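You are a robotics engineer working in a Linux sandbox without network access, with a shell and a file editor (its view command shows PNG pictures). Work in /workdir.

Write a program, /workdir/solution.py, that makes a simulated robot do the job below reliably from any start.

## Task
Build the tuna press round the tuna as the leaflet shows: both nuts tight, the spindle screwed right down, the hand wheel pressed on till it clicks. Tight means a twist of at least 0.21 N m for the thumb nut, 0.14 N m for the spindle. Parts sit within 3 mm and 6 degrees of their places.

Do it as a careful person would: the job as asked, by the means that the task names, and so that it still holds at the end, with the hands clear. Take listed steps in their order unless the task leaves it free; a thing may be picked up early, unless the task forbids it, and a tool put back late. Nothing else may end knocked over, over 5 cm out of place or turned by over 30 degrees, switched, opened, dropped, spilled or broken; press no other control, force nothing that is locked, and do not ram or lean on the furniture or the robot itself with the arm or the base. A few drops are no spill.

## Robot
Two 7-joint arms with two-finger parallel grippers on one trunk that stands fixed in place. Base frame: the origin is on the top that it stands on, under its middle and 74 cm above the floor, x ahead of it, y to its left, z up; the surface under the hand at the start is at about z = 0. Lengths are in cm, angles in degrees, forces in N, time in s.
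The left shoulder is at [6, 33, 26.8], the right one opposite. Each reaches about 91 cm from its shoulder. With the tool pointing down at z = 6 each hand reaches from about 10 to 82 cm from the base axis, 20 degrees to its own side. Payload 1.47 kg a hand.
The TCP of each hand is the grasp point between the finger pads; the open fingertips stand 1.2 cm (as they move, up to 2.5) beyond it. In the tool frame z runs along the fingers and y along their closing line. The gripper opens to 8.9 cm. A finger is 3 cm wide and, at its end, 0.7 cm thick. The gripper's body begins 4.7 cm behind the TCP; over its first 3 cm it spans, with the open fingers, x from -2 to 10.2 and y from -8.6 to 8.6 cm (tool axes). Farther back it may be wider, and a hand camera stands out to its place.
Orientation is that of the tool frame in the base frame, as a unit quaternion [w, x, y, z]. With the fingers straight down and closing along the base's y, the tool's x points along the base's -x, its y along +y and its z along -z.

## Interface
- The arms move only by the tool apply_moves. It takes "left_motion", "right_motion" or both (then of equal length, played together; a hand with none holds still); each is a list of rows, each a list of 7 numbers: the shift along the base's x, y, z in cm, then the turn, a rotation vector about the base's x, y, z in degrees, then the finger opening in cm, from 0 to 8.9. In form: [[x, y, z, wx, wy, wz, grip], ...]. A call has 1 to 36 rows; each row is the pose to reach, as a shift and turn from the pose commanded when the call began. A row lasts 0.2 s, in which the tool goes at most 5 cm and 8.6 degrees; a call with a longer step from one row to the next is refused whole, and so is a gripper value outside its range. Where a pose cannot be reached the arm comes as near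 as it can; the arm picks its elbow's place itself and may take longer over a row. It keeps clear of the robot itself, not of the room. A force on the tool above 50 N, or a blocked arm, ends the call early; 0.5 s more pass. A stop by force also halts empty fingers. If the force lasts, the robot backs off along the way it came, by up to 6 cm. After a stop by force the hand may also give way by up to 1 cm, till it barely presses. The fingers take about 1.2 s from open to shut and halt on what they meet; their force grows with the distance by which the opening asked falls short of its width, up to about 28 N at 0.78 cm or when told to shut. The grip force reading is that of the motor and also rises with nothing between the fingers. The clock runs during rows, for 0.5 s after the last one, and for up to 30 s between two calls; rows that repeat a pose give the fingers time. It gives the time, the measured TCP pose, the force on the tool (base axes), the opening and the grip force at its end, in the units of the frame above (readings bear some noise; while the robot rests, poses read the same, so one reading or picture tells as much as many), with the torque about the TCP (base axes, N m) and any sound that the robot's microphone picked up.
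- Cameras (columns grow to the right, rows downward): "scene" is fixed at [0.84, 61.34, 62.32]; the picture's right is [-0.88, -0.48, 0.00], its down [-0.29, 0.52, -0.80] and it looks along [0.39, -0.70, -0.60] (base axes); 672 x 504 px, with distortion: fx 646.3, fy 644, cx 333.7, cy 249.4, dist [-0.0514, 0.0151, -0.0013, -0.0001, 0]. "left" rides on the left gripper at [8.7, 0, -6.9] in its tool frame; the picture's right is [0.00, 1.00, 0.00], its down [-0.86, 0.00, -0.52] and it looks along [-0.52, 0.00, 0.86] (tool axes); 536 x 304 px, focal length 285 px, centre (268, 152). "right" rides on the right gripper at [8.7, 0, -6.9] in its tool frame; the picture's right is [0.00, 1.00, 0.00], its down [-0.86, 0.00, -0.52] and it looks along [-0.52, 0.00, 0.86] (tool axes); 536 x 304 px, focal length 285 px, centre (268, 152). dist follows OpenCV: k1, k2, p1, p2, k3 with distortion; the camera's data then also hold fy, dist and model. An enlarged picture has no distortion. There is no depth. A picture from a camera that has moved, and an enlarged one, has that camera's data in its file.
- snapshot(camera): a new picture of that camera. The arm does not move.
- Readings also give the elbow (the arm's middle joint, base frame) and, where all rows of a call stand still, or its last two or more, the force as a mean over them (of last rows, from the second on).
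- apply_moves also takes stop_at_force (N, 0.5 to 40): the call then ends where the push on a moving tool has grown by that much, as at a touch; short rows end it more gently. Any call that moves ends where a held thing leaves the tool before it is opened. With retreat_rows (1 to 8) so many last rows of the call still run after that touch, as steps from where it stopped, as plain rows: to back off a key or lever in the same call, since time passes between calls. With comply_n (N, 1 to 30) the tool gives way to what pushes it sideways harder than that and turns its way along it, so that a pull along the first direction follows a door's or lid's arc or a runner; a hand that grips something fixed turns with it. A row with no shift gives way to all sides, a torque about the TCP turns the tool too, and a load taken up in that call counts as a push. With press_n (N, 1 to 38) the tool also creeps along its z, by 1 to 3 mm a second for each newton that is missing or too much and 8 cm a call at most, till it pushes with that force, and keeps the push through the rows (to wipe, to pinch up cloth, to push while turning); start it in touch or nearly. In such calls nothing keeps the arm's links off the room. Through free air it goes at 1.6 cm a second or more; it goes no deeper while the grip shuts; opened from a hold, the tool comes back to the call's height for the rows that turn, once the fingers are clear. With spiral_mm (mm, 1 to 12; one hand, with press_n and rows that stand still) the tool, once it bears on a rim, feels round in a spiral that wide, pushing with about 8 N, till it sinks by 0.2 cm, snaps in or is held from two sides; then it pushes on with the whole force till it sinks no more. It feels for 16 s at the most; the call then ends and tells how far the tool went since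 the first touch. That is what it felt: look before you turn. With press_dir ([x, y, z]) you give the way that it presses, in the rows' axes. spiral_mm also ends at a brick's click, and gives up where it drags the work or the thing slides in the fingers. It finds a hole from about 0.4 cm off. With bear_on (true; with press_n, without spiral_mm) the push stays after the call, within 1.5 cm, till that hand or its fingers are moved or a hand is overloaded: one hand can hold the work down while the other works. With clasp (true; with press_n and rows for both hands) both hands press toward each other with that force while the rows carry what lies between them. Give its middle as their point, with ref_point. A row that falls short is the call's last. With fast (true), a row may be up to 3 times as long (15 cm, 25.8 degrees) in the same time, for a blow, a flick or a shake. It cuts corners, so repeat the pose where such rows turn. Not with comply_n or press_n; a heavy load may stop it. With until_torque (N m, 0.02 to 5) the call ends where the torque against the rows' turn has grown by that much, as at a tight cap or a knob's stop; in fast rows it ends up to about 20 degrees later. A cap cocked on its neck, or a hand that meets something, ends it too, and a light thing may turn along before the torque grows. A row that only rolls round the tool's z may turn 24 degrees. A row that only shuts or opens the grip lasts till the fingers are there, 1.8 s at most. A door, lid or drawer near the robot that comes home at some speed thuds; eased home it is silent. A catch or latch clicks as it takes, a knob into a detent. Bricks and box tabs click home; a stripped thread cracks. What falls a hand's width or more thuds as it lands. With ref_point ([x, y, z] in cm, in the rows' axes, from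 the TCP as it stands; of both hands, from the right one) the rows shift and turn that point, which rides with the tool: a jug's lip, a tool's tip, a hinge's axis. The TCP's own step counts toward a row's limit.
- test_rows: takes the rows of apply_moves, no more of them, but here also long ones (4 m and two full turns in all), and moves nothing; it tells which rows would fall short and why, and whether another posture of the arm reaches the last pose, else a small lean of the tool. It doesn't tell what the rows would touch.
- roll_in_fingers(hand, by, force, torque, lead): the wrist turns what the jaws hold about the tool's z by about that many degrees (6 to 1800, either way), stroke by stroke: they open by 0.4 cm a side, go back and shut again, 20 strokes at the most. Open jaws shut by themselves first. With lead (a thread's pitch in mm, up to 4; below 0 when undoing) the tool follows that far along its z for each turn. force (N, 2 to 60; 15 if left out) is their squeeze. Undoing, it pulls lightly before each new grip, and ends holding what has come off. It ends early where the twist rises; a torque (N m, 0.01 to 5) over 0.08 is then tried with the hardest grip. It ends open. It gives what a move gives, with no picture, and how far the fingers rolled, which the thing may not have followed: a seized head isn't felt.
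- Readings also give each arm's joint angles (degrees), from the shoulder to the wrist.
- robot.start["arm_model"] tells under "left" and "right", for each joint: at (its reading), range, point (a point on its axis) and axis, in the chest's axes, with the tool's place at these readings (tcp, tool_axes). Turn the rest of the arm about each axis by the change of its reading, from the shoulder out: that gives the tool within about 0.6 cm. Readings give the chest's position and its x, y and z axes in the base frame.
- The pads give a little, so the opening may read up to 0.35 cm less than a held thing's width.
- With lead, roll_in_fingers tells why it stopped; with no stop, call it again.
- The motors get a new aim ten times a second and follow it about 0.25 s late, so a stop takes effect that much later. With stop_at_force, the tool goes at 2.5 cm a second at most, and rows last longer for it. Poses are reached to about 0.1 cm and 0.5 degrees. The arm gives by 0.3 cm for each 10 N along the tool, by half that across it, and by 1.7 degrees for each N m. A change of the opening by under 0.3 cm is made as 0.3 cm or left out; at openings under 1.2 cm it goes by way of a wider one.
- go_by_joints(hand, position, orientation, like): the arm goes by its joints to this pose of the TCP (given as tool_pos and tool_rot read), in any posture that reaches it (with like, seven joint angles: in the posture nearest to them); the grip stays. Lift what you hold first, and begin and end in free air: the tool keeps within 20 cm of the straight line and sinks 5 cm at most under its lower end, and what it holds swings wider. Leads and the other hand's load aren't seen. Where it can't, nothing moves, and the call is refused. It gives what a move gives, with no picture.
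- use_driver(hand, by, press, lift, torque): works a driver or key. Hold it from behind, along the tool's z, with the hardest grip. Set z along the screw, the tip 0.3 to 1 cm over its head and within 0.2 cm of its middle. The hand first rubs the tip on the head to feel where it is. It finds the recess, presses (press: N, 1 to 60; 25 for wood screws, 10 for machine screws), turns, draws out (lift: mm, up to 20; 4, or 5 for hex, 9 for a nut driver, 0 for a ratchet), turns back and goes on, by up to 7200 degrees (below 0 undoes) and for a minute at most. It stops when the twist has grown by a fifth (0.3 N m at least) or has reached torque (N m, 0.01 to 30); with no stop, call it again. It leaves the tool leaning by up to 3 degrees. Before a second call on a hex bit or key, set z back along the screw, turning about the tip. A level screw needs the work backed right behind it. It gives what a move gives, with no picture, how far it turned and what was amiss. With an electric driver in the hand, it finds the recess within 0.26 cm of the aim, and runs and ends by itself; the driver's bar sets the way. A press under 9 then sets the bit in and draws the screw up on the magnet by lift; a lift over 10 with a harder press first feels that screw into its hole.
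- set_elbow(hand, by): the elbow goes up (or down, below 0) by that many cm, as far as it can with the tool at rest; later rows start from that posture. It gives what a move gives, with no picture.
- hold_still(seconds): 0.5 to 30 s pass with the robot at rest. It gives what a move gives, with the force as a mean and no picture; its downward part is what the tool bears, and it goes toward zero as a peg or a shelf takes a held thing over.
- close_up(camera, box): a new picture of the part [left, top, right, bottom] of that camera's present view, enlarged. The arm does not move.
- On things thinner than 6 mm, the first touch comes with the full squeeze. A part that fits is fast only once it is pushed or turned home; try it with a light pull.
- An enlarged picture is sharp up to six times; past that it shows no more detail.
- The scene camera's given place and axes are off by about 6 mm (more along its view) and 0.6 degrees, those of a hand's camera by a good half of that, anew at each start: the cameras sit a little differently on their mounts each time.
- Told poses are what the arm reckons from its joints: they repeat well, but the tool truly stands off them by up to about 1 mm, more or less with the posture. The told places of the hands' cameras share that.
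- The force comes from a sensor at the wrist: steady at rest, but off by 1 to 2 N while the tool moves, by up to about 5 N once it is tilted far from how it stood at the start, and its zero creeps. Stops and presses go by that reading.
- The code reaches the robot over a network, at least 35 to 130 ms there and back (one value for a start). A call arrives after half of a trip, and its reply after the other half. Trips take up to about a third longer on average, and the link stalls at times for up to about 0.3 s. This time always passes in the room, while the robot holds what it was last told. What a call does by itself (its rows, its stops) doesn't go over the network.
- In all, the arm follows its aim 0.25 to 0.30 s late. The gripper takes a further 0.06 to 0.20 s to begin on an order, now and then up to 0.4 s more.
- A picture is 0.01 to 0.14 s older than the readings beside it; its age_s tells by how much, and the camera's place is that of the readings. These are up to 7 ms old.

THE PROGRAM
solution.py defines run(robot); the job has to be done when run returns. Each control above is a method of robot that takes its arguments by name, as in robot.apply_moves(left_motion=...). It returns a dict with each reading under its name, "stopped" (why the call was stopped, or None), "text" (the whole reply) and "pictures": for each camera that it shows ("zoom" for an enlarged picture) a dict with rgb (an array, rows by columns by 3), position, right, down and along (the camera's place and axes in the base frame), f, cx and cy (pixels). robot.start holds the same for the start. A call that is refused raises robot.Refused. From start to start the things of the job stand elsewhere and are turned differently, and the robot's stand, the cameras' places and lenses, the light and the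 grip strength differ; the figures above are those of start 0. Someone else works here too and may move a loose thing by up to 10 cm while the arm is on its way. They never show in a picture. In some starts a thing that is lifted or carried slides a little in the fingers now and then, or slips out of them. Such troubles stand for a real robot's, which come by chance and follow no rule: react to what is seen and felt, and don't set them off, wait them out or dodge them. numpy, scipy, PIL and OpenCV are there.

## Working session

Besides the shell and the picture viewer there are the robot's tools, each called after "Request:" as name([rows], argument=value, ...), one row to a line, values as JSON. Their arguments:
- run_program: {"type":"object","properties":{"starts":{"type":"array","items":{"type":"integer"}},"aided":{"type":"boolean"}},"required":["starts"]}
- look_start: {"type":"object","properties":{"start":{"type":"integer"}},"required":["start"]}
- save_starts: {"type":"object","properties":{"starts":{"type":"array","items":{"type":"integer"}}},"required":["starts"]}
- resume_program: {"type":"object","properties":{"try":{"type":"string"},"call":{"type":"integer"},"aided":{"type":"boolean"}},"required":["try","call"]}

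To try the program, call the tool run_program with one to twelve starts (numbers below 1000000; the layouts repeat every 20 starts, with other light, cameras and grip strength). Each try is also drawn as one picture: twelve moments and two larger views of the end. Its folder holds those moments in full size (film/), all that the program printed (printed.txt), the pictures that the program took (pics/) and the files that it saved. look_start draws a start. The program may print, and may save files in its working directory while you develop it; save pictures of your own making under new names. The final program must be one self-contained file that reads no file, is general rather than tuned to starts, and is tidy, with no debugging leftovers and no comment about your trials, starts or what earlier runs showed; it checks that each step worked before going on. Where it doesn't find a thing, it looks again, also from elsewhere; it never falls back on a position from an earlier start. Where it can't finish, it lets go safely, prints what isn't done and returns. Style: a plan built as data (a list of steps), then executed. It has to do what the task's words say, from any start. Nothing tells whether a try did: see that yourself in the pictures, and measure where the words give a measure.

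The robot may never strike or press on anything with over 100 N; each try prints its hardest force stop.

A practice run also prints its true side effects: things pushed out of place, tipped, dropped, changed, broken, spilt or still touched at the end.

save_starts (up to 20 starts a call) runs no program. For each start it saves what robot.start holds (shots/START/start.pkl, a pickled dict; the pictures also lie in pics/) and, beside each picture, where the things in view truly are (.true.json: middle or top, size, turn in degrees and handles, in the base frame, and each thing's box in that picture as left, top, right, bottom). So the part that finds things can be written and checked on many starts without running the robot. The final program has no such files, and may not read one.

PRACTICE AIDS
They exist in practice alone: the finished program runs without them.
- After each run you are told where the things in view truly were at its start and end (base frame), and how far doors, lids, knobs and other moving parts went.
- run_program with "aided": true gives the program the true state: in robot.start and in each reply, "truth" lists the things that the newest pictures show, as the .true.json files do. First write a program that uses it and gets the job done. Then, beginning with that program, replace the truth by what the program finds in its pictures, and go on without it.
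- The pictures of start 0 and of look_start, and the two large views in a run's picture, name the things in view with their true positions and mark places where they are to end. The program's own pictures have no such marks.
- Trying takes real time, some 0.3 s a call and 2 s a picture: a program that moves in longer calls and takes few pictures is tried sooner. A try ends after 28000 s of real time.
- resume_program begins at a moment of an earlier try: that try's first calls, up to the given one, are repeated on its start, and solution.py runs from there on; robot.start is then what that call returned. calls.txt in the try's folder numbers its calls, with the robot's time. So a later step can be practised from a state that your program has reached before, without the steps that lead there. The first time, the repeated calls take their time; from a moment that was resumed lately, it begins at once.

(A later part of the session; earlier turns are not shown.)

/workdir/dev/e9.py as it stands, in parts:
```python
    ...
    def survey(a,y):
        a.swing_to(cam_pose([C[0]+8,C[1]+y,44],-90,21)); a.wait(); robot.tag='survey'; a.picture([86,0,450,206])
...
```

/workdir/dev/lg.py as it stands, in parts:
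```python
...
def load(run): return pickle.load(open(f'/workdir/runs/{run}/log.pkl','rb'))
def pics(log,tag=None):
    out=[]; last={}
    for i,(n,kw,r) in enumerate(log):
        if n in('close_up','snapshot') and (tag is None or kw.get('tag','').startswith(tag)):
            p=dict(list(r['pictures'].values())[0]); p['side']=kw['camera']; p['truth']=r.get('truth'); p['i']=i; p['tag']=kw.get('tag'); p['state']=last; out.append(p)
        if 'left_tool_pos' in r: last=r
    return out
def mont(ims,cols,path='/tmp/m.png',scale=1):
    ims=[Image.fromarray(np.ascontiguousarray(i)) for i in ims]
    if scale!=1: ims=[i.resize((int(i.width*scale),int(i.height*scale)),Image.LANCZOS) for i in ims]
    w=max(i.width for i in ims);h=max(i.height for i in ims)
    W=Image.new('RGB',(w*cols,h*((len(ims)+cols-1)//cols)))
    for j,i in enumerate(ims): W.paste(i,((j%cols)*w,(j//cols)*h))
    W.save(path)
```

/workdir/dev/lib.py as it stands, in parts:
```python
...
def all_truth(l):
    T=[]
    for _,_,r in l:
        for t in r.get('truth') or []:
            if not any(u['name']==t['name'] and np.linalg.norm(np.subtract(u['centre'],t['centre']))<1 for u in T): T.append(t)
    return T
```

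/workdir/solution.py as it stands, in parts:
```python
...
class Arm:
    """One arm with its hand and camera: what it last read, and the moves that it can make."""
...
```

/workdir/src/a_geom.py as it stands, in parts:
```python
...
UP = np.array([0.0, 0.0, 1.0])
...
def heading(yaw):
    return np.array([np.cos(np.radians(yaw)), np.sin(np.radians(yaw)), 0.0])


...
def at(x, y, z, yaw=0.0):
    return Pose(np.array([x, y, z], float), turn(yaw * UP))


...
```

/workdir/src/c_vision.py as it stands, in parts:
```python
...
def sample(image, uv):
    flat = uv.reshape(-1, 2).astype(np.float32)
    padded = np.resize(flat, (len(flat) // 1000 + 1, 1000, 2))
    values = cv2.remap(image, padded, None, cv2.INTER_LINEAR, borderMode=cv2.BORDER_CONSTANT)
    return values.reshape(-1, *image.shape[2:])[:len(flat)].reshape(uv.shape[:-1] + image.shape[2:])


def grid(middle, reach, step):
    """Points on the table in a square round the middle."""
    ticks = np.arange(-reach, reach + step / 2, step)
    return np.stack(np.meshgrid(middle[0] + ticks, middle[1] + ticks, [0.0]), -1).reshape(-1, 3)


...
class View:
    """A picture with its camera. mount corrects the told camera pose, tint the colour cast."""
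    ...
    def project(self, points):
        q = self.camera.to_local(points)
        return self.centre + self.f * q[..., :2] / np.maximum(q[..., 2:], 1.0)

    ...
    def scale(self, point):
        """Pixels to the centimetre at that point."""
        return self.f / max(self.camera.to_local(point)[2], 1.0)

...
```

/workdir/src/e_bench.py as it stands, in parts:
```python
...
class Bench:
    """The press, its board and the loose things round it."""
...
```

```bash
cd /workdir && cat src/c_vision.py
```

```text
# ---------------------------------------------------------------------------- seeing

def ramp(value, low, high):
    return np.clip((value - low) / (high - low), 0.0, 1.0)


def sample(image, uv):
    flat = uv.reshape(-1, 2).astype(np.float32)
    padded = np.resize(flat, (len(flat) // 1000 + 1, 1000, 2))
    values = cv2.remap(image, padded, None, cv2.INTER_LINEAR, borderMode=cv2.BORDER_CONSTANT)
    return values.reshape(-1, *image.shape[2:])[:len(flat)].reshape(uv.shape[:-1] + image.shape[2:])


def grid(middle, reach, step):
    """Points on the table in a square round the middle."""
    ticks = np.arange(-reach, reach + step / 2, step)
    return np.stack(np.meshgrid(middle[0] + ticks, middle[1] + ticks, [0.0]), -1).reshape(-1, 3)


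# How well a pixel fits each paint, from 0 to 1, given the logarithms of its red, green and blue.
PAINTS = {
    "blue": lambda r, g, b: ramp(b - r, 0.3, 0.5),
    "red": lambda r, g, b: ramp(r - g, 0.5, 0.7) * ramp(g - b, 0.3, 0.15),
    "brass": lambda r, g, b: ramp(g - b, 0.45, 0.75),
    "flesh": lambda r, g, b: ramp(r - b, 0.2, 0.35) * ramp(g - b, 0.6, 0.45) * ramp(r - g, 0.6, 0.45) * ramp(r, 4.5, 4.9),
    "white": lambda r, g, b: ramp(abs(r - b), 0.32, 0.16) * ramp(g, 4.5, 4.9),
    "black": lambda r, g, b: ramp(abs(r - b), 0.4, 0.2) * ramp(g, 4.8, 4.4),
    "metal": lambda r, g, b: 0.5 + 0.5 * ramp(abs(r - b), 0.32, 0.16),
    "any": lambda r, g, b: np.ones_like(r),
}


class View:
    """A picture with its camera. mount corrects the told camera pose, tint the colour cast."""

    def __init__(self, picture, mount, tint):
        self.image = np.asarray(picture["rgb"], np.float32) / np.float32(tint)
        self.size = np.array(self.image.shape[1::-1])
        self.f = picture["f"]
        self.centre = np.array([picture["cx"], picture["cy"]]) - 0.5
        self.told = Pose(np.array(picture["position"], float),
                         np.array([picture["right"], picture["down"], picture["along"]], float).T)
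        self.smooth = cv2.GaussianBlur(self.image, (0, 0), 0.8)
        self.screens = []
        self.fields = {}
        self.correct(mount)

    def correct(self, mount):
        self.camera = self.told @ Pose(mount[:3], turn(mount[3:]))

    def project(self, points):
        q = self.camera.to_local(points)
        return self.centre + self.f * q[..., :2] / np.maximum(q[..., 2:], 1.0)

    def shows(self, uv, border=3):
        inside = (uv > border) & (uv < self.size - 1 - border)
        return inside[..., 0] & inside[..., 1]

    def scale(self, point):
        """Pixels to the centimetre at that point."""
        return self.f / max(self.camera.to_local(point)[2], 1.0)

    def normals(self, points, tangents):
        along = unit(self.project(points + 0.01 * tangents) - self.project(points))
        return np.stack([along[..., 1], -along[..., 0]], -1)

    def grain(self, blur):
        """The direction of the edges, as a doubled angle, with a length of up to one."""
        blur = round(2 * max(blur, 1.0)) / 2
        if blur not in self.fields:
            image = np.log(cv2.GaussianBlur(self.image, (0, 0), 0.7 * blur) + 25)
            gx, gy = (cv2.Sobel(image, -1, *d) * blur / 8 for d in ((1, 0), (0, 1)))
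            tensor = np.dstack([(gx * gx - gy * gy).mean(2), (2 * gx * gy).mean(2), (gx * gx + gy * gy).mean(2)])
            tensor = cv2.GaussianBlur(tensor, (0, 0), 0.5 * blur)
            strength = np.sqrt(tensor[..., 2:])
            self.fields[blur] = tensor[..., :2] / (strength + 1e-4) / (strength + 0.035)
        return self.fields[blur]

    def paint(self, name):
        if name not in self.fields:
            self.fields[name] = PAINTS[name](*np.log(self.smooth + 6).transpose(2, 0, 1)).astype(np.float32)
        return self.fields[name]

    def sees(self, part, pose, points):
        """Which of the part's points neither the part itself nor one of the screens hides."""
        seen = in_sight(part.solids, points, pose.to_local(self.camera.pos), min(part.span, 14))
        points = pose.to_world(points)
        for solids, where in self.screens:
            seen &= in_sight(solids, where.to_local(points), where.to_local(self.camera.pos), 14)
        return seen

    def outline(self, part, pose, streaks=False):
        """The part's edges that show: points, tangents and weights, in the part's frame."""
        eye = pose.to_local(self.camera.pos)
        edges = [edge for solid in part.solids for edge in solid.edges(eye)]
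        if streaks and abs(unit(eye)[2]) < 0.75:
            edges += [edge for solid in part.solids if solid.hatch for edge in solid.streaks(eye)]
        points, tangents = (np.vstack([edge[k] for edge in edges]) for k in (0, 1))
        weights = np.concatenate([np.full(len(edge[0]), edge[2]) for edge in edges])
        seen = self.sees(part, pose, points)
        return points[seen], tangents[seen], weights[seen]

    def read_off(self, image, points, shifts):
        """The image's values at the points under each of the shifts, and which are in the frame."""
        q = np.float32(self.camera.to_local(points)).T[:, None] + np.float32(shifts @ self.camera.rot).T[:, :, None]
        zoom = np.float32(self.f) / np.maximum(q[2], 1)
        u, v = (q[k] * zoom + np.float32(self.centre[k]) for k in (0, 1))
        width, height = self.size.tolist()
        return cv2.remap(image, u, v, cv2.INTER_LINEAR), (u > 1) & (v > 1) & (u < width - 2) & (v < height - 2)

    def likeness(self, part, pose, shifts, blur):
        """For each shift of the pose: how like the part the picture is, and the share that it shows."""
        points, tangents, weights = self.outline(part, pose, streaks=True)
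        if not len(points):
            return np.zeros((2, len(shifts)))
        points = pose.to_world(points)
        nx, ny = self.normals(points, tangents @ pose.rot.T).T
        doubled = np.float32(np.column_stack([nx * nx - ny * ny, 2 * nx * ny]) * weights[:, None])
        grain, shown = self.read_off(self.grain(blur * self.scale(points.mean(0))), points, shifts)
        share = shown @ np.float32(weights)
        score = np.maximum(grain.reshape(len(shifts), -1) @ doubled.ravel(), 0) / (share + 1e-6)
        for paint, skin in part.skins.items():
            skin = skin[distance(part.solids, skin + 0.1 * pose.rot[2]) > 0.03]
            skin = skin[::len(skin) // 60 + 1]
            skin = skin[self.sees(part, pose, skin)]
            if len(skin):
                fitting, shown = self.read_off(self.paint(paint), pose.to_world(skin), shifts)
                score *= (fitting.sum(1) + 0.7) / (shown.sum(1) + 1)
        return np.array([score, share / weights.sum()])

    def promise(self, part, places):
        """A quick guess whether the part could lie at each of the places: edges and paint are near."""
        size = int(part.radius * self.scale(self.camera.pos * [1, 1, 0]) / 2) * 4 + 1
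        edgy = cv2.dilate(np.linalg.norm(self.grain(1.5), axis=2), np.ones((size + 4, size + 4)))
        uv = self.project(places)
        return (sample(edgy, uv) > 0.4) & (sample(cv2.blur(self.paint(part.paint), (size, size)), uv) > 0.3)

    def scan(self, part, rot, places, step):
        """The likeness for the part, turned by rot, with its middle at each of many places."""
        result = np.zeros((2, len(places)))
        near = np.flatnonzero(self.shows(self.project(places), -10))
        tiles = np.floor(places[near, :2] / (60 * step)) @ [1, 1000]
        for tile in np.unique(tiles):
            chosen = near[tiles == tile]
            middle = places[chosen].mean(0)
            result[:, chosen] = self.likeness(part, Pose(middle - rot @ part.middle, rot), places[chosen] - middle, 0.6 * step)
        return result

    def trace(self, points, tangents, reach):
        """Looks across each edge point for the picture's own edge: its place, normal and strength."""
        uv, n = self.project(points), self.normals(points, tangents)
        s = np.arange(-reach - 1.0, reach + 1.01, 0.5)
        across = uv[:, None] + s[:, None] * n[:, None]
        along = (n @ [[0, 1], [-1, 0]])[:, None]
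        profile = np.mean([sample(self.smooth, across + k * along) for k in (-1.5, 0, 1.5)], axis=0)
        slope = np.linalg.norm(profile[:, 2:] - profile[:, :-2], axis=2)
        before, here, after = slope[:, :-2], slope[:, 1:-1], slope[:, 2:]
        peaks = here * (here >= before) * (here > after)
        i, k = np.arange(len(uv)), np.argmax(peaks * np.exp(-(s[2:-2] / reach) ** 2), axis=1)
        a, b, c = before[i, k], here[i, k], after[i, k]
        offset = s[2:-2][k] + 0.25 * (a - c) / np.minimum(a - 2 * b + c, -1e-3) * (peaks[i, k] > 0)
        return uv + offset[:, None] * n, n, ramp(peaks[i, k], 2.0, 12.0) * self.shows(uv, reach + 3)


def pooled(results):
    """One score from the likeness and the share shown in each of several views."""
    scores, shares = np.moveaxis(np.array(results), 1, 0)
    return np.sum(scores * shares, axis=0) / np.maximum(shares.sum(0), 0.8)


def best_match(views, part, poses, shifts, blur):
    """The best score among the poses with each of the shifts, and the pose that has it."""
    scores = np.array([pooled([view.likeness(part, pose, shifts, blur) for view in views]) for pose in poses])
    i, k = np.unravel_index(np.argmax(scores), scores.shape)
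    return scores[i, k], poses[i].shifted(shifts[k])


def score_at(views, part, pose):
    return best_match(views, part, [pose], np.zeros((1, 3)), 0.08)[0]


def fit(views, part, pose_of, count, reaches=(0.25, 0.15, 0.1), prior=0.05):
    """Finds the count parameters of pose_of that lay the part's edges on those in the views."""
    x = np.zeros(count)
    for reach in reaches:
        pose, found = pose_of(x), []
        for view in views:
            points, tangents, weights = view.outline(part, pose)
            scale = view.scale(pose.to_world(part.middle))
            uv, n, strength = view.trace(pose.to_world(points), tangents @ pose.rot.T, max(2.0, reach * scale))
            found.append((view, points, uv, n / scale / (0.4 * reach), weights * strength))

        def misfit(x):
            pose, terms = pose_of(x), [prior * x]
            for view, points, uv, n, weights in found:
                errors = np.sum((view.project(pose.to_world(points)) - uv) * n, axis=1)
                terms.append(np.sign(errors) * np.sqrt(weights * np.log1p(errors ** 2)))
            return np.concatenate(terms)

        x = least_squares(misfit, x, max_nfev=20, xtol=1e-4).x
    return x
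```

```bash
cd /workdir && cat src/d_arm.py src/e_bench.py
```

```text
# ---------------------------------------------------------------------------- the arms

WIDE_OPEN = 8.9
CAMERA = Pose(np.array([8.7, 0.0, -6.9]), turn([0, -31.1, 0]) @ turn([0, 0, 90]))
FRAME, FOCAL = np.array([536, 304]), 285.0
BODY = (Box((-2.6, -5.2, -8), (2.6, 5.2, -4.7)), Box((-3.8, -5.2, -16), (3.8, 5.2, -8)),
        Box((-6.1, -2, -12.2), (-3.8, 2, -8.2)), Box((3.8, -1, -13), (8, 1, -8.5)),
        Box((7, -1.8, -10), (10.6, 1.8, -6.2)), Tube(5.5, -28, -16))


def fingertips(opening):
    """How far the fingertips stand beyond the TCP; they swing on links 5.5 cm long."""
    return np.sqrt(5.5 ** 2 - (opening / 2 - 0.9) ** 2) - 3.0


def fingers(opening):
    """The fingers with their links, as boxes in the tool frame."""
    tip, inner = fingertips(opening), opening / 2
    sections = ((1.55, 0.85, 0, 4.2), (1.25, 1.6, 0.9, 4.2), (1.5, 2.2, 3.8, 5), (1.5, 3.6, 4.9, 6), (1.5, 5.2, 5.8, 9))
    return tuple(Box((-x, min(side * inner, side * (inner + thick)), tip - end), (x, max(side * inner, side * (inner + thick)), tip - begin))
                 for x, thick, begin, end in sections for side in (-1, 1))


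@lru_cache(maxsize=None)
def hand_skin(opening):
    return np.vstack([box.skin(0.4 if k < 4 else 0.9) for k, box in enumerate(fingers(opening))] + [s.skin(1.2) for s in BODY])


class Slipped(Trouble):
    """The held part has left the fingers."""


class Arm:
    """One arm with its hand and camera: what it last read, and the moves that it can make."""

    def __init__(self, robot, side):
        self.robot, self.side = robot, side
        start = robot.start
        chest = Pose(np.array(start["chest position"]), np.array(start["chest axes"]).T)
        model = start["arm_model"][side]
        self.zero, self.limits = np.array(model["at"]), np.array(model["range"])
        self.pivots = chest.to_world(model["point"])
        self.axes = unit(model["axis"]) @ chest.rot.T
        self.tool = chest @ Pose(np.array(model["tcp"]), turn(rotvec(np.array(model["tool_axes"]).T)))
        self.read(start)
        self.aim, self.grip = self.pose, WIDE_OPEN
        self.mount, self.tint = np.zeros(6), np.ones(3)
        self.press = None       # the press's frame as this arm reckons it
        self.load = None        # the thing in the fingers
        self.held = None        # its pose in the tool frame
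        self.parked = False

    def read(self, reply):
        w, x, y, z = reply[f"{self.side}_tool_rot"]
        self.pose = Pose(np.array(reply[f"{self.side}_tool_pos"]), Rotation.from_quat([x, y, z, w]).as_matrix())
        self.joints = np.array(reply[f"{self.side}_joint angles"])
        self.force = np.array(reply[f"{self.side}_ft_force"])
        self.opening = reply[f"{self.side}_opening"]
        return reply

    def chain(self, joints):
        """The tool's pose at these joint angles, and the pivots and axes of the joints."""
        frame, pivots, axes = Pose(np.zeros(3)), [], []
        for pivot, axis, rot in zip(self.pivots, self.axes, turn(self.axes * (joints - self.zero)[:, None])):
            pivots.append(frame.to_world(pivot))
            axes.append(frame.rot @ axis)
            frame = frame @ Pose(pivot - rot @ pivot, rot)
        return frame @ self.tool, np.array(pivots), np.array(axes)

    def posture(self, pose):
        """Joint angles for the pose with the elbow straight above the arm's line, or None."""
        sense = np.sign(self.axes[0][2])
        azimuth = bearing(pose.pos - 20 * pose.axis - self.pivots[0])
        upright = swing(pose.axis, -UP) @ pose.rot
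        joints = np.array([azimuth * sense, -10, 0, 115, 0, 75, wrap((azimuth - bearing(upright[:, 0])) * sense)])
        free = [0, 1, 3, 4, 5, 6]
        for _ in range(40):
            tool, pivots, axes = self.chain(joints)
            error = np.r_[pose.pos - tool.pos, 20 * np.radians(rotvec(pose.rot @ tool.rot.T))]
            if np.linalg.norm(error) < 0.02:
                inside = np.all((joints > self.limits[:, 0] + 8) & (joints < self.limits[:, 1] - 8))
                return joints if inside and joints[5] > 15 else None
            jacobian = np.hstack([np.cross(axes, tool.pos - pivots), 20 * axes])[free].T
            change = np.degrees(np.linalg.solve(jacobian.T @ jacobian + np.eye(6), jacobian.T @ error))
            joints[free] += change * min(1.0, 20 / np.abs(change).max())
        return None

    def swing_to(self, pose):
        """Goes to the pose by the joints, which also brings the elbow in."""
        joints = self.posture(pose)
        if joints is None:
            raise Trouble(f"the {self.side} hand does not reach {pose.pos.round(1)}")
        x, y, z, w = Rotation.from_matrix(pose.rot).as_quat().tolist()
        self.parked = False
        reply = self.read(self.robot.go_by_joints(hand=self.side, position=pose.pos.tolist(),
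                                                  orientation=[w, x, y, z], like=joints.tolist()))
        self.aim = self.pose if reply["stopped"] else pose
        self.must_pass(reply)

    def move(self, pose=None, grip=None, step=4.0, rest=0, **options):
        """Goes straight to the pose, step cm a row, and stays there for rest more rows."""
        pose = pose or self.aim
        self.grip = self.grip if grip is None else float(np.clip(grip, 0, WIDE_OPEN))
        while True:
            way = np.r_[pose.pos - self.aim.pos, rotvec(pose.rot @ self.aim.rot.T)]
            count = int(max(1, np.ceil(np.linalg.norm(way[:3]) / step), np.ceil(np.linalg.norm(way[3:]) / 8)))
            shares = np.arange(1, min(count, 36 - rest) + 1) / count
            rows = [[*(way * share).tolist(), self.grip] for share in np.r_[shares, [shares[-1]] * rest]]
            reply = self.read(self.robot.apply_moves(**{f"{self.side}_motion": rows}, **options))
            done = way * shares[-1]
            self.aim = self.pose if reply["stopped"] else Pose(self.aim.pos + done[:3], turn(done[3:]) @ self.aim.rot)
            if self.load and "left the tool" in (reply["stopped"] or ""):
                self.must_pass(reply)
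            if reply["stopped"] or shares[-1] == 1:
                return reply

    def go(self, pose=None, **options):
        """A move that is to meet nothing."""
        self.must_pass(self.move(pose, **options))

    def must_pass(self, reply):
        if self.load and "left the tool" in (reply["stopped"] or ""):
            raise Slipped(f"the {self.load.part.name} slipped out")
        if reply["stopped"]:
            raise Trouble(f"the {self.side} hand was stopped: {reply['stopped']}")

    def wait(self):
        self.read(self.robot.hold_still(seconds=0.5))

    def view(self, box):
        """A picture of that part of the camera's frame, once the arm has come to rest."""
        self.wait()
        picture = self.robot.close_up(camera=self.side, box=[int(v) for v in box])["pictures"]["zoom"]
        view = View(picture, self.mount, self.tint)
        view.screens = [(fingers(min(self.opening, WIDE_OPEN)), self.pose)]
        return view

    def view_of(self, points, margin):
        """A close-up that holds the points, with margin cm round them."""
        q = (self.pose @ CAMERA).to_local(points)
        uv = FRAME / 2 + FOCAL * q[:, :2] / q[:, 2:]
        size = FRAME * np.clip(np.max((np.ptp(uv, axis=0) + 2 * margin * FOCAL / q[:, 2].mean()) / FRAME), 0.2, 1)
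        corner = np.clip((uv.min(0) + uv.max(0) - size) / 2, 0, FRAME - size)
        return self.view([*corner, *(corner + size)])


# ---------------------------------------------------------------------------- what is where

FOUND = 0.3     # the least score that counts as seeing a part


@dataclass(eq=False)
class Thing:
    part: Part
    pose: Pose = None       # None while it is not known
    seat: Pose = None       # where it sits in the press's frame, once it is built in

    @property
    def middle(self):
        return self.pose.to_world(self.part.middle)


def low_point(part, rot):
    """How far the part reaches below its middle when it is turned by rot."""
    lean = np.radians(angle_between(rot[:, 2], UP))
    return max(s.outer * np.sin(lean) + (part.height / 2 - z) * np.cos(lean)
               for s in part.solids if isinstance(s, Tube) for z in (0 if s is part.solids[0] else s.z0, s.z1)) \
        if lean > 0.01 else part.height / 2


class Bench:
    """The press, its board and the loose things round it."""

    def __init__(self, press, arms):
        self.press = press
        self.posts = tuple(Tube(8, 0, 34, x=arm.pivots[0][0], y=arm.pivots[0][1]) for arm in arms)
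        self.leaflet = press @ LEAFLET_STAND
        self.things = []

    def off(self, box, places):
        """How far the places lie outside the outline of a box of the press's frame."""
        return box.distance(self.press.to_local(places) * [1, 1, 0] + box.high[2] * UP - 1e-3 * UP)

    def ground(self, places):
        return np.select([self.off(PLINTH, places) <= 0, self.off(BOARD, places) <= 0], [PLINTH_TOP, BOARD_TOP], 0.0)

    def others(self, skip=None):
        return [thing for thing in self.things if thing.pose and thing is not skip]

    def screens(self, thing):
        """What may hide the thing from a camera."""
        near = [other for other in self.others(thing) if np.linalg.norm(other.middle - thing.middle) < 16]
        return [(RODS + PRESS.solids[:1], self.press)] + [(other.part.solids, other.pose) for other in near]

    def clearance(self, points, skip=None):
        """The least distance from the points to anything but the thing to skip and the flat tops."""
        fixed = [((*PRESS.solids, CUP, *BRIDGE_RESTS, *WALLS), self.press), (self.posts, at(0, 0, 0)),
                 (LEAFLET.solids, self.leaflet)]
        middle, reach = points.mean(0), np.linalg.norm(np.ptp(points, axis=0)) / 2 + 8
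        least = 8.0
        for solids, where in fixed + [(thing.part.solids, thing.pose) for thing in self.others(skip)]:
            local = where.to_local(points)
            for solid in solids:
                if solid.distance(where.to_local(middle)) < reach:
                    least = min(least, solid.distance(local).min())
        return least

    def headroom(self, points):
        return distance((TABLE, BOARD), self.press.to_local(points)).min()

    def attitudes(self, part, places, fallen):
        """The ways in which the part may rest: a rotation, and where its middle can then be."""
        ground, off_board = self.ground(places), self.off(BOARD, places)
        if part is BRIDGE:
            on_rests = np.linalg.norm(places - self.press.to_world([16.5, -25.5, 0]), axis=1) < 2
            ground = np.where(on_rests, BRIDGE_REST_TOP, ground)
        spins = np.arange(0, part.repeat, 6 if fallen or part is not BRIDGE else 180) if part.repeat else [0]
        rots = [self.press.rot @ turn((90 + spin) * UP) for spin in spins]
        if part is SPINDLE or fallen and part.waist:
            rots += [swing(UP, heading(yaw)) for yaw in range(0, 360, 10 if part is SPACER else 20)]
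        if fallen and part not in (BRIDGE, SPACER, SPINDLE, TUNA):
            rots += [turn([180, 0, 0]) @ turn(spin * UP) for spin in spins]
        for rot in rots:
            yield rot, places + (ground + low_point(part, rot))[:, None] * UP
        if part is SLEEVE or fallen and part.radius > 2:
            for side in range(0, 360, 90):
                out = self.press.rot @ heading(side)
                beside = (off_board > 0) & (self.off(BOARD, places - 4 * out) <= 0)
                for lean in (15, 22):
                    rot = turn(lean * np.cross(UP, out))
                    yield rot, places[beside] + low_point(part, rot) * UP

    def sighting(self, thing, views, near=None, reach=60.0, fallen=False):
        """The best score and pose for the thing in the views, where nothing else is known to be."""
        part = thing.part
        places = grid(self.press.pos if near is None else near, reach, 0.25)
        tops = places + (self.ground(places) + (part.radius if fallen else 0.8 * part.height))[:, None] * UP
        places = places[np.any([view.promise(part, tops) for view in views], axis=0)]
        behind = self.leaflet.to_local(places + part.height / 2 * UP)
        free = (behind[:, 2] > 1) | (np.abs(behind[:, 1]) > 21.5)
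        free &= distance(self.posts, places + UP) > 0
        for other in self.others(thing):
            footprint = other.pose.to_local(places + other.middle[2] * UP)
            free &= other.seat is not None or distance([replace(s, inner=0, z0=0, z1=other.part.height) if isinstance(s, Tube) else s
                                                        for s in other.part.solids], footprint) > 0.5 * part.radius
        best = 0.0, None
        for rot, middles in self.attitudes(part, places[free], fallen):
            if len(middles):
                scores = pooled([view.scan(part, rot, middles, 0.25) for view in views])
                if scores.max() > best[0]:
                    best = scores.max(), Pose(middles[np.argmax(scores)] - rot @ part.middle, rot)
        return best

    def place_leaflet(self, views):
        shifts = np.array([[x, y, 0] for x in np.arange(-2, 2.1, 0.25) for y in np.arange(-10, 10.1, 0.25)]) @ self.press.rot.T
        self.leaflet = best_match(views, LEAFLET, [self.press @ LEAFLET_STAND], shifts, 0.2)[1]
```

```bash
cd /workdir && for f in lib.py lg.py logger.py t6.py t6p.py e7.py e10.py build.sh; do echo "#### $f"; cat dev/$f; done
```

```text
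#### lib.py
import sys; sys.path.insert(0,'/workdir/dev')
import glob as _g
for _f in sorted(_g.glob('/workdir/src/*.py')): exec(compile(open(_f).read(),_f,'exec'))
from lg import *
np.set_printoptions(suppress=True,linewidth=200,precision=2)
NAMES={'drip dish':DISH,'drain block':BLOCK,'cake of tuna':TUNA,'perforated sleeve':SLEEVE,'plunger':PLUNGER,'bridge bar':BRIDGE,'spacer tube':SPACER,'thumb nut':NUT,'spindle':SPINDLE,'hand wheel':WHEEL}
def draw(view,items,scale=1,screens=()):
    im=cv2.resize(np.clip(view.image,0,255).astype(np.uint8),None,fx=scale,fy=scale,interpolation=cv2.INTER_CUBIC)
    for part,pose in items:
        p,t,w=view.outline(part,pose)
        for (u,v),k in zip((view.project(pose.to_world(p))+.5)*scale-.5,w):
            if abs(u)<5000 and abs(v)<5000: cv2.circle(im,(int(round(u)),int(round(v))),1,(0,255,0) if k>=.9 else (255,0,255),-1)
    return im
def all_truth(l):
    T=[]
    for _,_,r in l:
        for t in r.get('truth') or []:
            if not any(u['name']==t['name'] and np.linalg.norm(np.subtract(u['centre'],t['centre']))<1 for u in T): T.append(t)
    return T
#### lg.py
import pickle, numpy as np, glob
from PIL import Image
def load(run): return pickle.load(open(f'/workdir/runs/{run}/log.pkl','rb'))
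def pics(log,tag=None):
    out=[]; last={}
    for i,(n,kw,r) in enumerate(log):
        if n in('close_up','snapshot') and (tag is None or kw.get('tag','').startswith(tag)):
            p=dict(list(r['pictures'].values())[0]); p['side']=kw['camera']; p['truth']=r.get('truth'); p['i']=i; p['tag']=kw.get('tag'); p['state']=last; out.append(p)
        if 'left_tool_pos' in r: last=r
    return out
def mont(ims,cols,path='/tmp/m.png',scale=1):
    ims=[Image.fromarray(np.ascontiguousarray(i)) for i in ims]
    if scale!=1: ims=[i.resize((int(i.width*scale),int(i.height*scale)),Image.LANCZOS) for i in ims]
    w=max(i.width for i in ims);h=max(i.height for i in ims)
    W=Image.new('RGB',(w*cols,h*((len(ims)+cols-1)//cols)))
    for j,i in enumerate(ims): W.paste(i,((j%cols)*w,(j//cols)*h))
    W.save(path)
#### logger.py


class _Log:
    """dev only: records every call"""
    def __init__(s, robot):
        import pickle
        s._r = robot; s.Refused = robot.Refused; s.log = []; s.start = robot.start
        if 'arm_model' not in s.start:
            st = dict(robot.hold_still(seconds=0.5)); st['arm_model'] = pickle.load(open('/workdir/shots/0/start.pkl', 'rb'))['arm_model']; s.start = st
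        s.log.append(('start', {}, s.start)); s.tag = ''
    def __getattr__(s, name):
        f = getattr(s._r, name)
        def call(**kw):
            r = f(**kw)
            s.log.append((name, dict(kw, tag=s.tag), r))
            odd = [l[:160] for l in r.get('text', '').split('\n') if any(w in l for w in ('leant', 'hardest', 'blocked', 'heard', 'left the tool', 'short', 'overload'))]
            if odd and name != 'test_rows': print('  !!', len(s.log) - 1, name, odd)
            return r
        return call
    def save(s):
        import pickle
        pickle.dump(s.log, open('log.pkl', 'wb'))
_run = run
def run(robot):
    import time
    t = time.time(); lg = _Log(robot)
    try: _run(lg)
    finally: lg.save(); print('real s', round(time.time() - t), 'calls', len(lg.log))
#### t6.py
from lib import *
import time,sys
M=pickle.load(open('mounts.pkl','rb'))
def tint_of(ps,m,C):
    v=View(ps[0],m,np.ones(3)); g=grid(C,3.5,.1)+4.2*UP; c=np.median(sample(v.smooth,v.project(g)),0); return c/c.mean()
out={}
for s in range(int(sys.argv[1]),20,2):
    l=load(f'012_start{s}' if s<10 else f'013_start{s}'); T=all_truth(l); C=np.array([t['centre'] for t in T if 'plinth' in t['name']][0][:2])
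    tint={sd:tint_of([p for p in pics(l,'calib') if p['side']==sd],M[s,sd],C) for sd in('left','right')}
    vs=[View(p,M[s,p['side']],tint[p['side']]) for p in pics(l,'survey')]
    class Rb: start=l[0][2]
    b=Bench(at(*C,0),[Arm(Rb,'left'),Arm(Rb,'right')]); t0=time.time(); b.place_leaflet(vs)
    lf=[t['centre'] for t in T if 'leaflet' in t['name']][0]; out.setdefault('leaflet',[]).append(str((b.leaflet.pos[:2]-lf[:2]).round(1)))
    inv={v:k for k,v in NAMES.items()}
    for part in (BRIDGE,DISH,BLOCK,TUNA,SLEEVE,PLUNGER,WHEEL,NUT,NUT,SPACER,SPACER,SPINDLE):
        th=Thing(part); sc,th.pose=b.sighting(th,vs); b.things.append(th)
        t=min([t for t in T if t['name']==inv[part]],key=lambda t:np.linalg.norm(t['centre']-th.middle)); e=np.linalg.norm(t['centre']-th.middle)
        bad=e>.6 or abs(th.pose.lean-t['tilt'])>10 or (t['tilt']==90 and abs(wrap(bearing(th.pose.axis)-t['yaw']))>20 and abs(wrap(bearing(th.pose.axis)-t['yaw']+180))>20)
        out.setdefault(part.name,[]).append(f"{int(100*sc)}"+(f"!{s}:{e:.1f}" if bad else '')+(f"({wrap(bearing(th.pose.axis)-t['yaw']):.0f})" if t['tilt']==90 else ''))
    out.setdefault('t',[]).append(f'{time.time()-t0:.0f}')
    for part in (SPACER,SPINDLE,NUT,SLEEVE): out.setdefault('false '+part.name,[]).append(str(int(100*b.sighting(Thing(part),vs)[0])))
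for n,a in out.items(): print(n,' '.join(a))
#### t6p.py
from lib import *
import time,sys
M=pickle.load(open('mounts.pkl','rb'))
def tint_of(ps,m,C):
    v=View(ps[0],m,np.ones(3)); g=grid(C,3.5,.1)+4.2*UP; c=np.median(sample(v.smooth,v.project(g)),0); return c/c.mean()
out={}
for s in [2]:
    l=load(f'012_start{s}' if s<10 else f'013_start{s}'); T=all_truth(l); C=np.array([t['centre'] for t in T if 'plinth' in t['name']][0][:2])
    tint={sd:tint_of([p for p in pics(l,'calib') if p['side']==sd],M[s,sd],C) for sd in('left','right')}
    vs=[View(p,M[s,p['side']],tint[p['side']]) for p in pics(l,'survey')]
    class Rb: start=l[0][2]
    b=Bench(at(*C,0),[Arm(Rb,'left'),Arm(Rb,'right')]); t0=time.time(); b.place_leaflet(vs)
    lf=[t['centre'] for t in T if 'leaflet' in t['name']][0]; out.setdefault('leaflet',[]).append(str((b.leaflet.pos[:2]-lf[:2]).round(1)))
    inv={v:k for k,v in NAMES.items()}
    for part in (BRIDGE,DISH,BLOCK,TUNA,SLEEVE,PLUNGER,WHEEL,NUT,NUT,SPACER,SPACER,SPINDLE):
        th=Thing(part); sc,th.pose=b.sighting(th,vs); b.things.append(th)
        t=min([t for t in T if t['name']==inv[part]],key=lambda t:np.linalg.norm(t['centre']-th.middle)); e=np.linalg.norm(t['centre']-th.middle)
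        bad=e>.6 or abs(th.pose.lean-t['tilt'])>10 or (t['tilt']==90 and abs(wrap(bearing(th.pose.axis)-t['yaw']))>20 and abs(wrap(bearing(th.pose.axis)-t['yaw']+180))>20)
        out.setdefault(part.name,[]).append(f"{int(100*sc)}"+(f"!{s}:{e:.1f}" if bad else '')+(f"({wrap(bearing(th.pose.axis)-t['yaw']):.0f})" if t['tilt']==90 else ''))
    out.setdefault('t',[]).append(f'{time.time()-t0:.0f}')
    for part in (SPACER,SPINDLE,NUT,SLEEVE): out.setdefault('false '+part.name,[]).append(str(int(100*b.sighting(Thing(part),vs)[0])))
for n,a in out.items(): print(n,' '.join(a))

for v in vs:
    print([(th.part.name[:6],*v.likeness(th.part,th.pose,np.zeros((1,3)),.15)[:,0].round(2).tolist()) for th in b.things if th.part in(BLOCK,BRIDGE,SPINDLE) and v.shows(v.project(th.middle))])
t=[t for t in T if t['name']=='spindle'][0]; print(t)
v=vs[4]; print([round(float(best_match([v],SPINDLE,[Pose(t['centre']-swing(UP,heading(y))@SPINDLE.middle,swing(UP,heading(y)))],grid([0,0],.5,.1),.15)[0]),2) for y in range(0,360,20)])
mont([draw(v,[(th.part,th.pose) for th in b.things]+[(LEAFLET,b.leaflet)],1.5) for v in (vs[2],vs[4])],2)
#### e7.py
def run(robot):
    L=Arm(robot,'left'); Rr=Arm(robot,'right'); C=[26,2]
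    def full(): print('    ',[l for l in Rr.last['text'].split('\n') if not l.startswith(('left_','chest','right_tool','right_joint','right_elbow'))], [k for k in Rr.last if not k.startswith(('left','right','chest'))])
    for f in (3,8,):
        Rr.move(press_n=f,hold=8); Rr.sync(); show(Rr,f'press {f}'); full(); truth(robot,'hand wheel')
    Rr.move(grip=7.5); Rr.move(Rr.cpos+[0,0,6]); Rr.move(grip=0); Rr.move([26,2,21.5]);
    Rr.move([26,2,20],step=.2,stop_at_force=3); show(Rr,'touch')
    for f in (8,16,24,30,38):
        Rr.move(press_n=f,hold=8); Rr.sync(); show(Rr,f'press {f}'); full(); truth(robot,'hand wheel')
    Rr.move(Rr.cpos+[0,0,3]); Rr.move(grip=7.5); Rr.move([26,2,19.4]); Rr.move(grip=0); Rr.move(Rr.cpos+[0,0,1],step=.1,stop_at_force=4); show(Rr,'pull'); full(); truth(robot,'hand wheel')
#### e10.py

def cam_pose(c,yaw,tilt):
    R=pointing_down(yaw,tilt); return Pose(np.array(c,float)-R@CAMERA_IN_TOOL,R)
def zoom(a,P,size):
    v=Pose(CAMERA_IN_TOOL,np.array([[0,1,0],[-.856,0,-.517],[-.517,0,.856]]).T); q=(a.pose@v).to_local(P); u=268+284.6*q[0]/q[2]; w=152+284.6*q[1]/q[2]; h=max(26,284.6*size/q[2]/2)
    return a.picture([max(0,u-h*1.76),max(0,w-h),min(536,u+h*1.76),min(304,w+h)])

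def run(robot):
    L=Arm(robot,'left'); R=Arm(robot,'right')
    T={t['name']:np.array(t['centre']) for t in robot.start['truth']}
    R.swing_to(Pose(np.array([38,-18,30.]),pointing_down(-90)))
    L.swing_to(cam_pose([38,22,38],90,-45)); robot.tag='gripper'
    for yaw,g in((-90,8.9),(-90,4),(-90,0),(0,4)):
        R.swing_to(Pose(np.array([38,-18,30.]),pointing_down(yaw))); R.move(grip=g); R.wait(); zoom(L,[38,-18,37],26)
    R.move(grip=8.9); robot.tag='side'
    def side(a,P,yaw,size,d=30,el=24):
        c=P+d*(heading(yaw)*np.cos(np.radians(el))+UP*np.sin(np.radians(el)))
        try:
            a.swing_to(cam_pose(c+[0,0,15],yaw,31-90+el+20)); a.move(cam_pose(c,yaw,31-90+el+15),rest=2,stop_at_force=10); zoom(a,P,size); a.move(a.aim.shifted(15*UP))
        except Exception as e: print(P,e)
    side(L,T['drain block'],60,5); side(L,T['cake of tuna'],130,6); side(L,T['perforated sleeve'],80,9);  side(L,T['drip dish'],75,8)
    L.swing_to(Pose(np.array([34,36,32.]),pointing_down(-90)))
    side(R,np.array([29.3,-26.1,2.]),-60,4,d=24); side(R,np.array([28.9,-40.9,.8]),-10,4,d=24); side(R,T['plunger'],-45,5,d=26); side(R,T['hand wheel'],-75,5,d=30,el=30)
    robot.tag='flip'; R.swing_to(Pose(np.array([28.9,-40.9,22]),pointing_down(-30))); R.move(R.aim.shifted(-12*UP),rest=2); zoom(R,[28.9,-40.9,.8],5); R.move(R.aim.shifted(12*UP))
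#### build.sh
#!/bin/bash
# build.sh [extra dev files...]
cd /workdir; cat src/*.py "$@" > solution.py; python3 -m py_compile solution.py
```

View /workdir/start0/pics/000_scene.png

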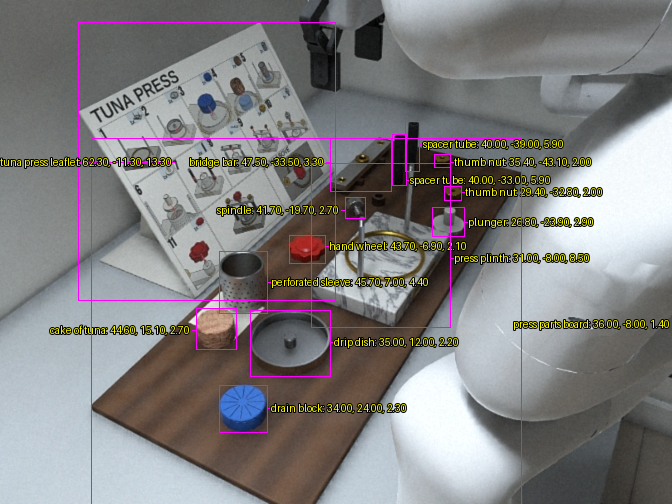

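```bash
cd /workdir/dev && cat > t8.py <<'EOF'
from lib import *
M=pickle.load(open('mounts.pkl','rb'))
ims=[]
for s in range(20):
    l=load(f'012_start{s}' if s<10 else f'013_start{s}'); T=all_truth(l)
    t=[t for t in T if t['name']=='spindle'][0]
    C=np.array([t['centre'] for t in T if 'plinth' in t['name']][0][:2])
    print(s,(np.array(t['centre'])-[*C,0]).round(1),t['tilt'],t['yaw'])
    vs=[View(p,M[s,p['side']],np.ones(3)) for p in pics(l,'survey')]
    vs=sorted(vs,key=lambda v:np.linalg.norm(v.project(t['centre'])-v.size/2))[:1]
    for v in vs:
        u=v.project(np.array(t['centre'])); r=int(4.5*v.scale(t['centre']))
        im=cv2.getRectSubPix(np.clip(v.image,0,255).astype(np.uint8),(2*r,2*r),tuple(map(float,u)))
        ims.append(cv2.resize(im,(240,240),interpolation=cv2.INTER_CUBIC))
print(vs[0].size,vs[0].scale(t['centre']))
mont(ims,5)
EOF
OMP_NUM_THREADS=1 python3 t8.py
```

```text
0 [ 10.7 -11.7   2.7] 90 133.0
1 [  9.  -17.    3.6] 0 -90.0
2 [  7.5 -14.2   2.7] 90 160.0
3 [ 10.4 -13.6   2.7] 90 133.0
4 [  0.4 -17.3   2.7] 90 -125.0
5 [  9.  -17.    3.6] 0 -90.0
6 [ 10.6 -20.2   2.7] 90 24.0
7 [  4.4 -20.4   2.7] 90 -174.0
8 [  9.  -17.    3.6] 0 -90.0
9 [  9.6 -14.3   2.7] 90 -42.0
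10 [ 13.4 -17.4   2.7] 90 21.0
11 [  3.6 -16.    2.7] 90 90.0
12 [  7.4 -20.6   2.7] 90 -171.0
13 [  4.8 -15.    2.7] 90 -48.0
14 [  7.  -20.5   2.7] 90 92.0
15 [  6.1 -19.3   2.7] 90 -46.0
16 [ 11.5 -11.9   2.7] 90 93.0
17 [  9.5 -13.8   2.7] 90 -176.0
18 [ 10.1 -10.8   2.7] 90 -153.0
19 [  8.2 -20.7   2.7] 90 86.0
[536 304] 10.206133756719003
```

View /tmp/m.png

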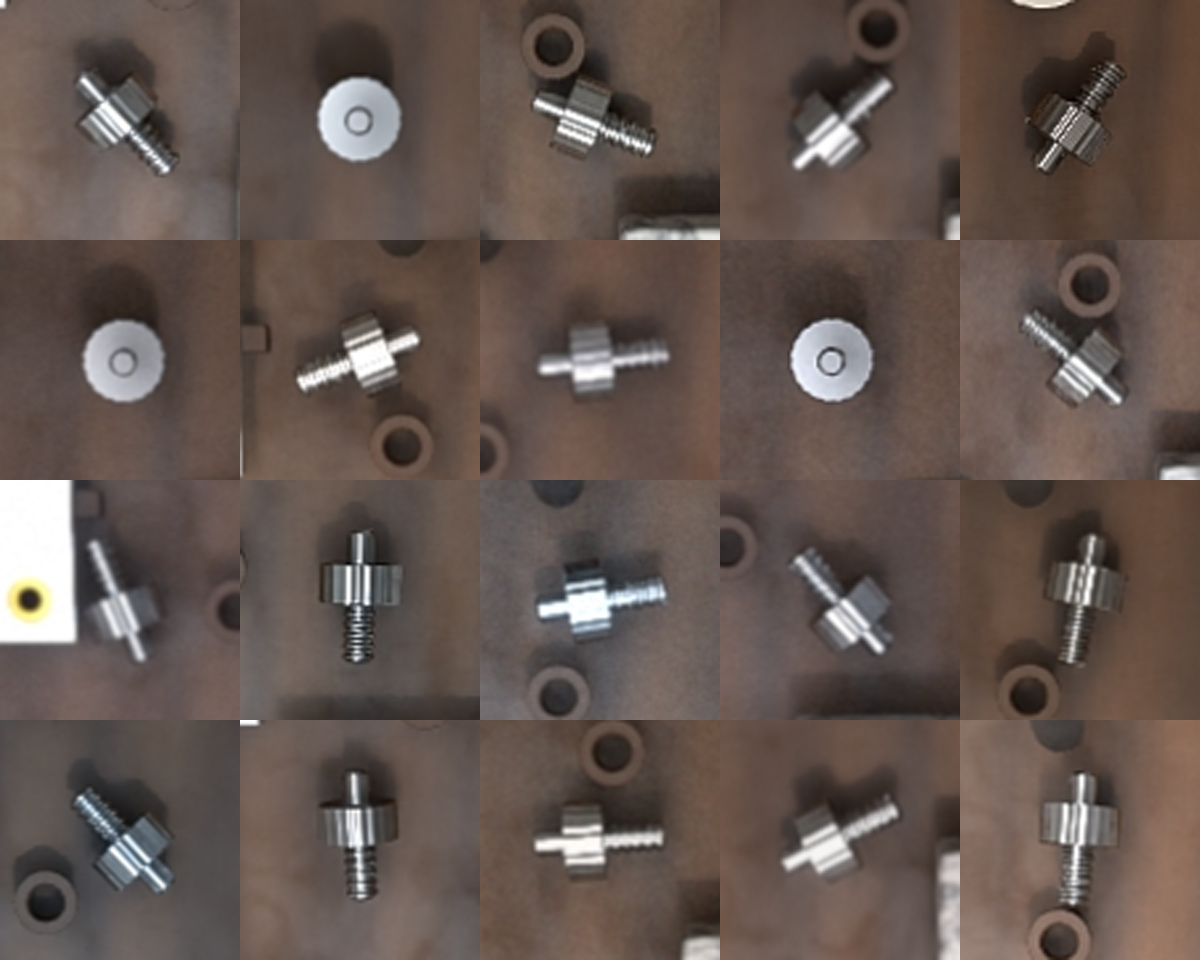

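```bash
cd /workdir/dev && cat > cache.py <<'EOF'
from lib import *
M=pickle.load(open('mounts.pkl','rb'))
def tint_of(ps,m,C):
    v=View(ps[0],m,np.ones(3)); g=grid(C,3.5,.1)+4.2*UP; c=np.median(sample(v.smooth,v.project(g)),0); return c/c.mean()
D={}
for s in range(20):
    l=load(f'012_start{s}' if s<10 else f'013_start{s}'); T=all_truth(l); C=np.array([t['centre'] for t in T if 'plinth' in t['name']][0][:2])
    tint={sd:tint_of([p for p in pics(l,'calib') if p['side']==sd],M[s,sd],C) for sd in('left','right')}
    keep=lambda p:{k:p[k] for k in('rgb','f','cx','cy','position','right','down','along','side')}
    st={k:v for k,v in l[0][2].items() if k not in('pictures','truth','text')}
    D[s]=dict(T=T,C=C,tint=tint,mount={sd:M[s,sd] for sd in tint},survey=[keep(p) for p in pics(l,'survey')],spindle=[keep(p) for p in pics(l,'spindle')],start=st)
pickle.dump(D,open('survey.pkl','wb'))
EOF
OMP_NUM_THREADS=1 python3 cache.py && cat >> lib.py <<'EOF'
def scene(s,_D={}):
    if not _D: _D.update(pickle.load(open('/workdir/dev/survey.pkl','rb')))
    d=_D[s]
    class Rb: start=d['start']
    mk=lambda p:View(p,d['mount'][p['side']],d['tint'][p['side']])
    return Bench(at(*d['C'],0),[Arm(Rb,'left'),Arm(Rb,'right')]),[mk(p) for p in d['survey']],d['T'],[mk(p) for p in d['spindle']]
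EOF
cat > t9.py <<'EOF'
from lib import *
# true bearings by a brightness ridge, then mean rectified grain
B={}; acc=[]; accI=[]
for s in range(20):
    b,vs,T,cl=scene(s); t=[t for t in T if t['name']=='spindle'][0]
    if t['tilt']<45: continue
    c=np.array(t['centre']); v=min(vs,key=lambda v:np.linalg.norm(v.project(c)-v.size/2))
    I=np.log(v.smooth.mean(2)+10)
    def pts(y,a,w): 
        return c+np.array(a)[...,None]*heading(y)+np.array(w)[...,None]*heading(y+90)+.5*UP
    best=max((sample(I,v.project(pts(y,np.linspace(-2.2,2.2,20),np.zeros(20)))).mean()+.5*sample(I,v.project(pts(y,[.3,.8,.3,.8],[.7,.7,-.7,-.7]))).mean()-.5*sample(I,v.project(pts(y,[-.5,-1,-.5,-1],[.9,.9,-.9,-.9]))).mean(),y) for y in range(0,360,2))
    y=best[1]; B[s]=y
    A,W=np.meshgrid(np.arange(-3.5,3.5,.04),np.arange(-2.5,2.5,.04))
    accI.append(sample(v.image,v.project(pts(y,A,W))))
pickle.dump(B,open('bear.pkl','wb')); print(B)
mont([np.clip(a,0,255).astype(np.uint8) for a in accI+[np.mean(accI,0)]],6)
EOF
OMP_NUM_THREADS=1 python3 t9.py
```

```text
{0: 312, 2: 344, 3: 40, 4: 64, 6: 202, 7: 6, 9: 138, 10: 112, 11: 270, 12: 8, 13: 134, 14: 260, 15: 134, 16: 272, 17: 4, 18: 28, 19: 264}
```

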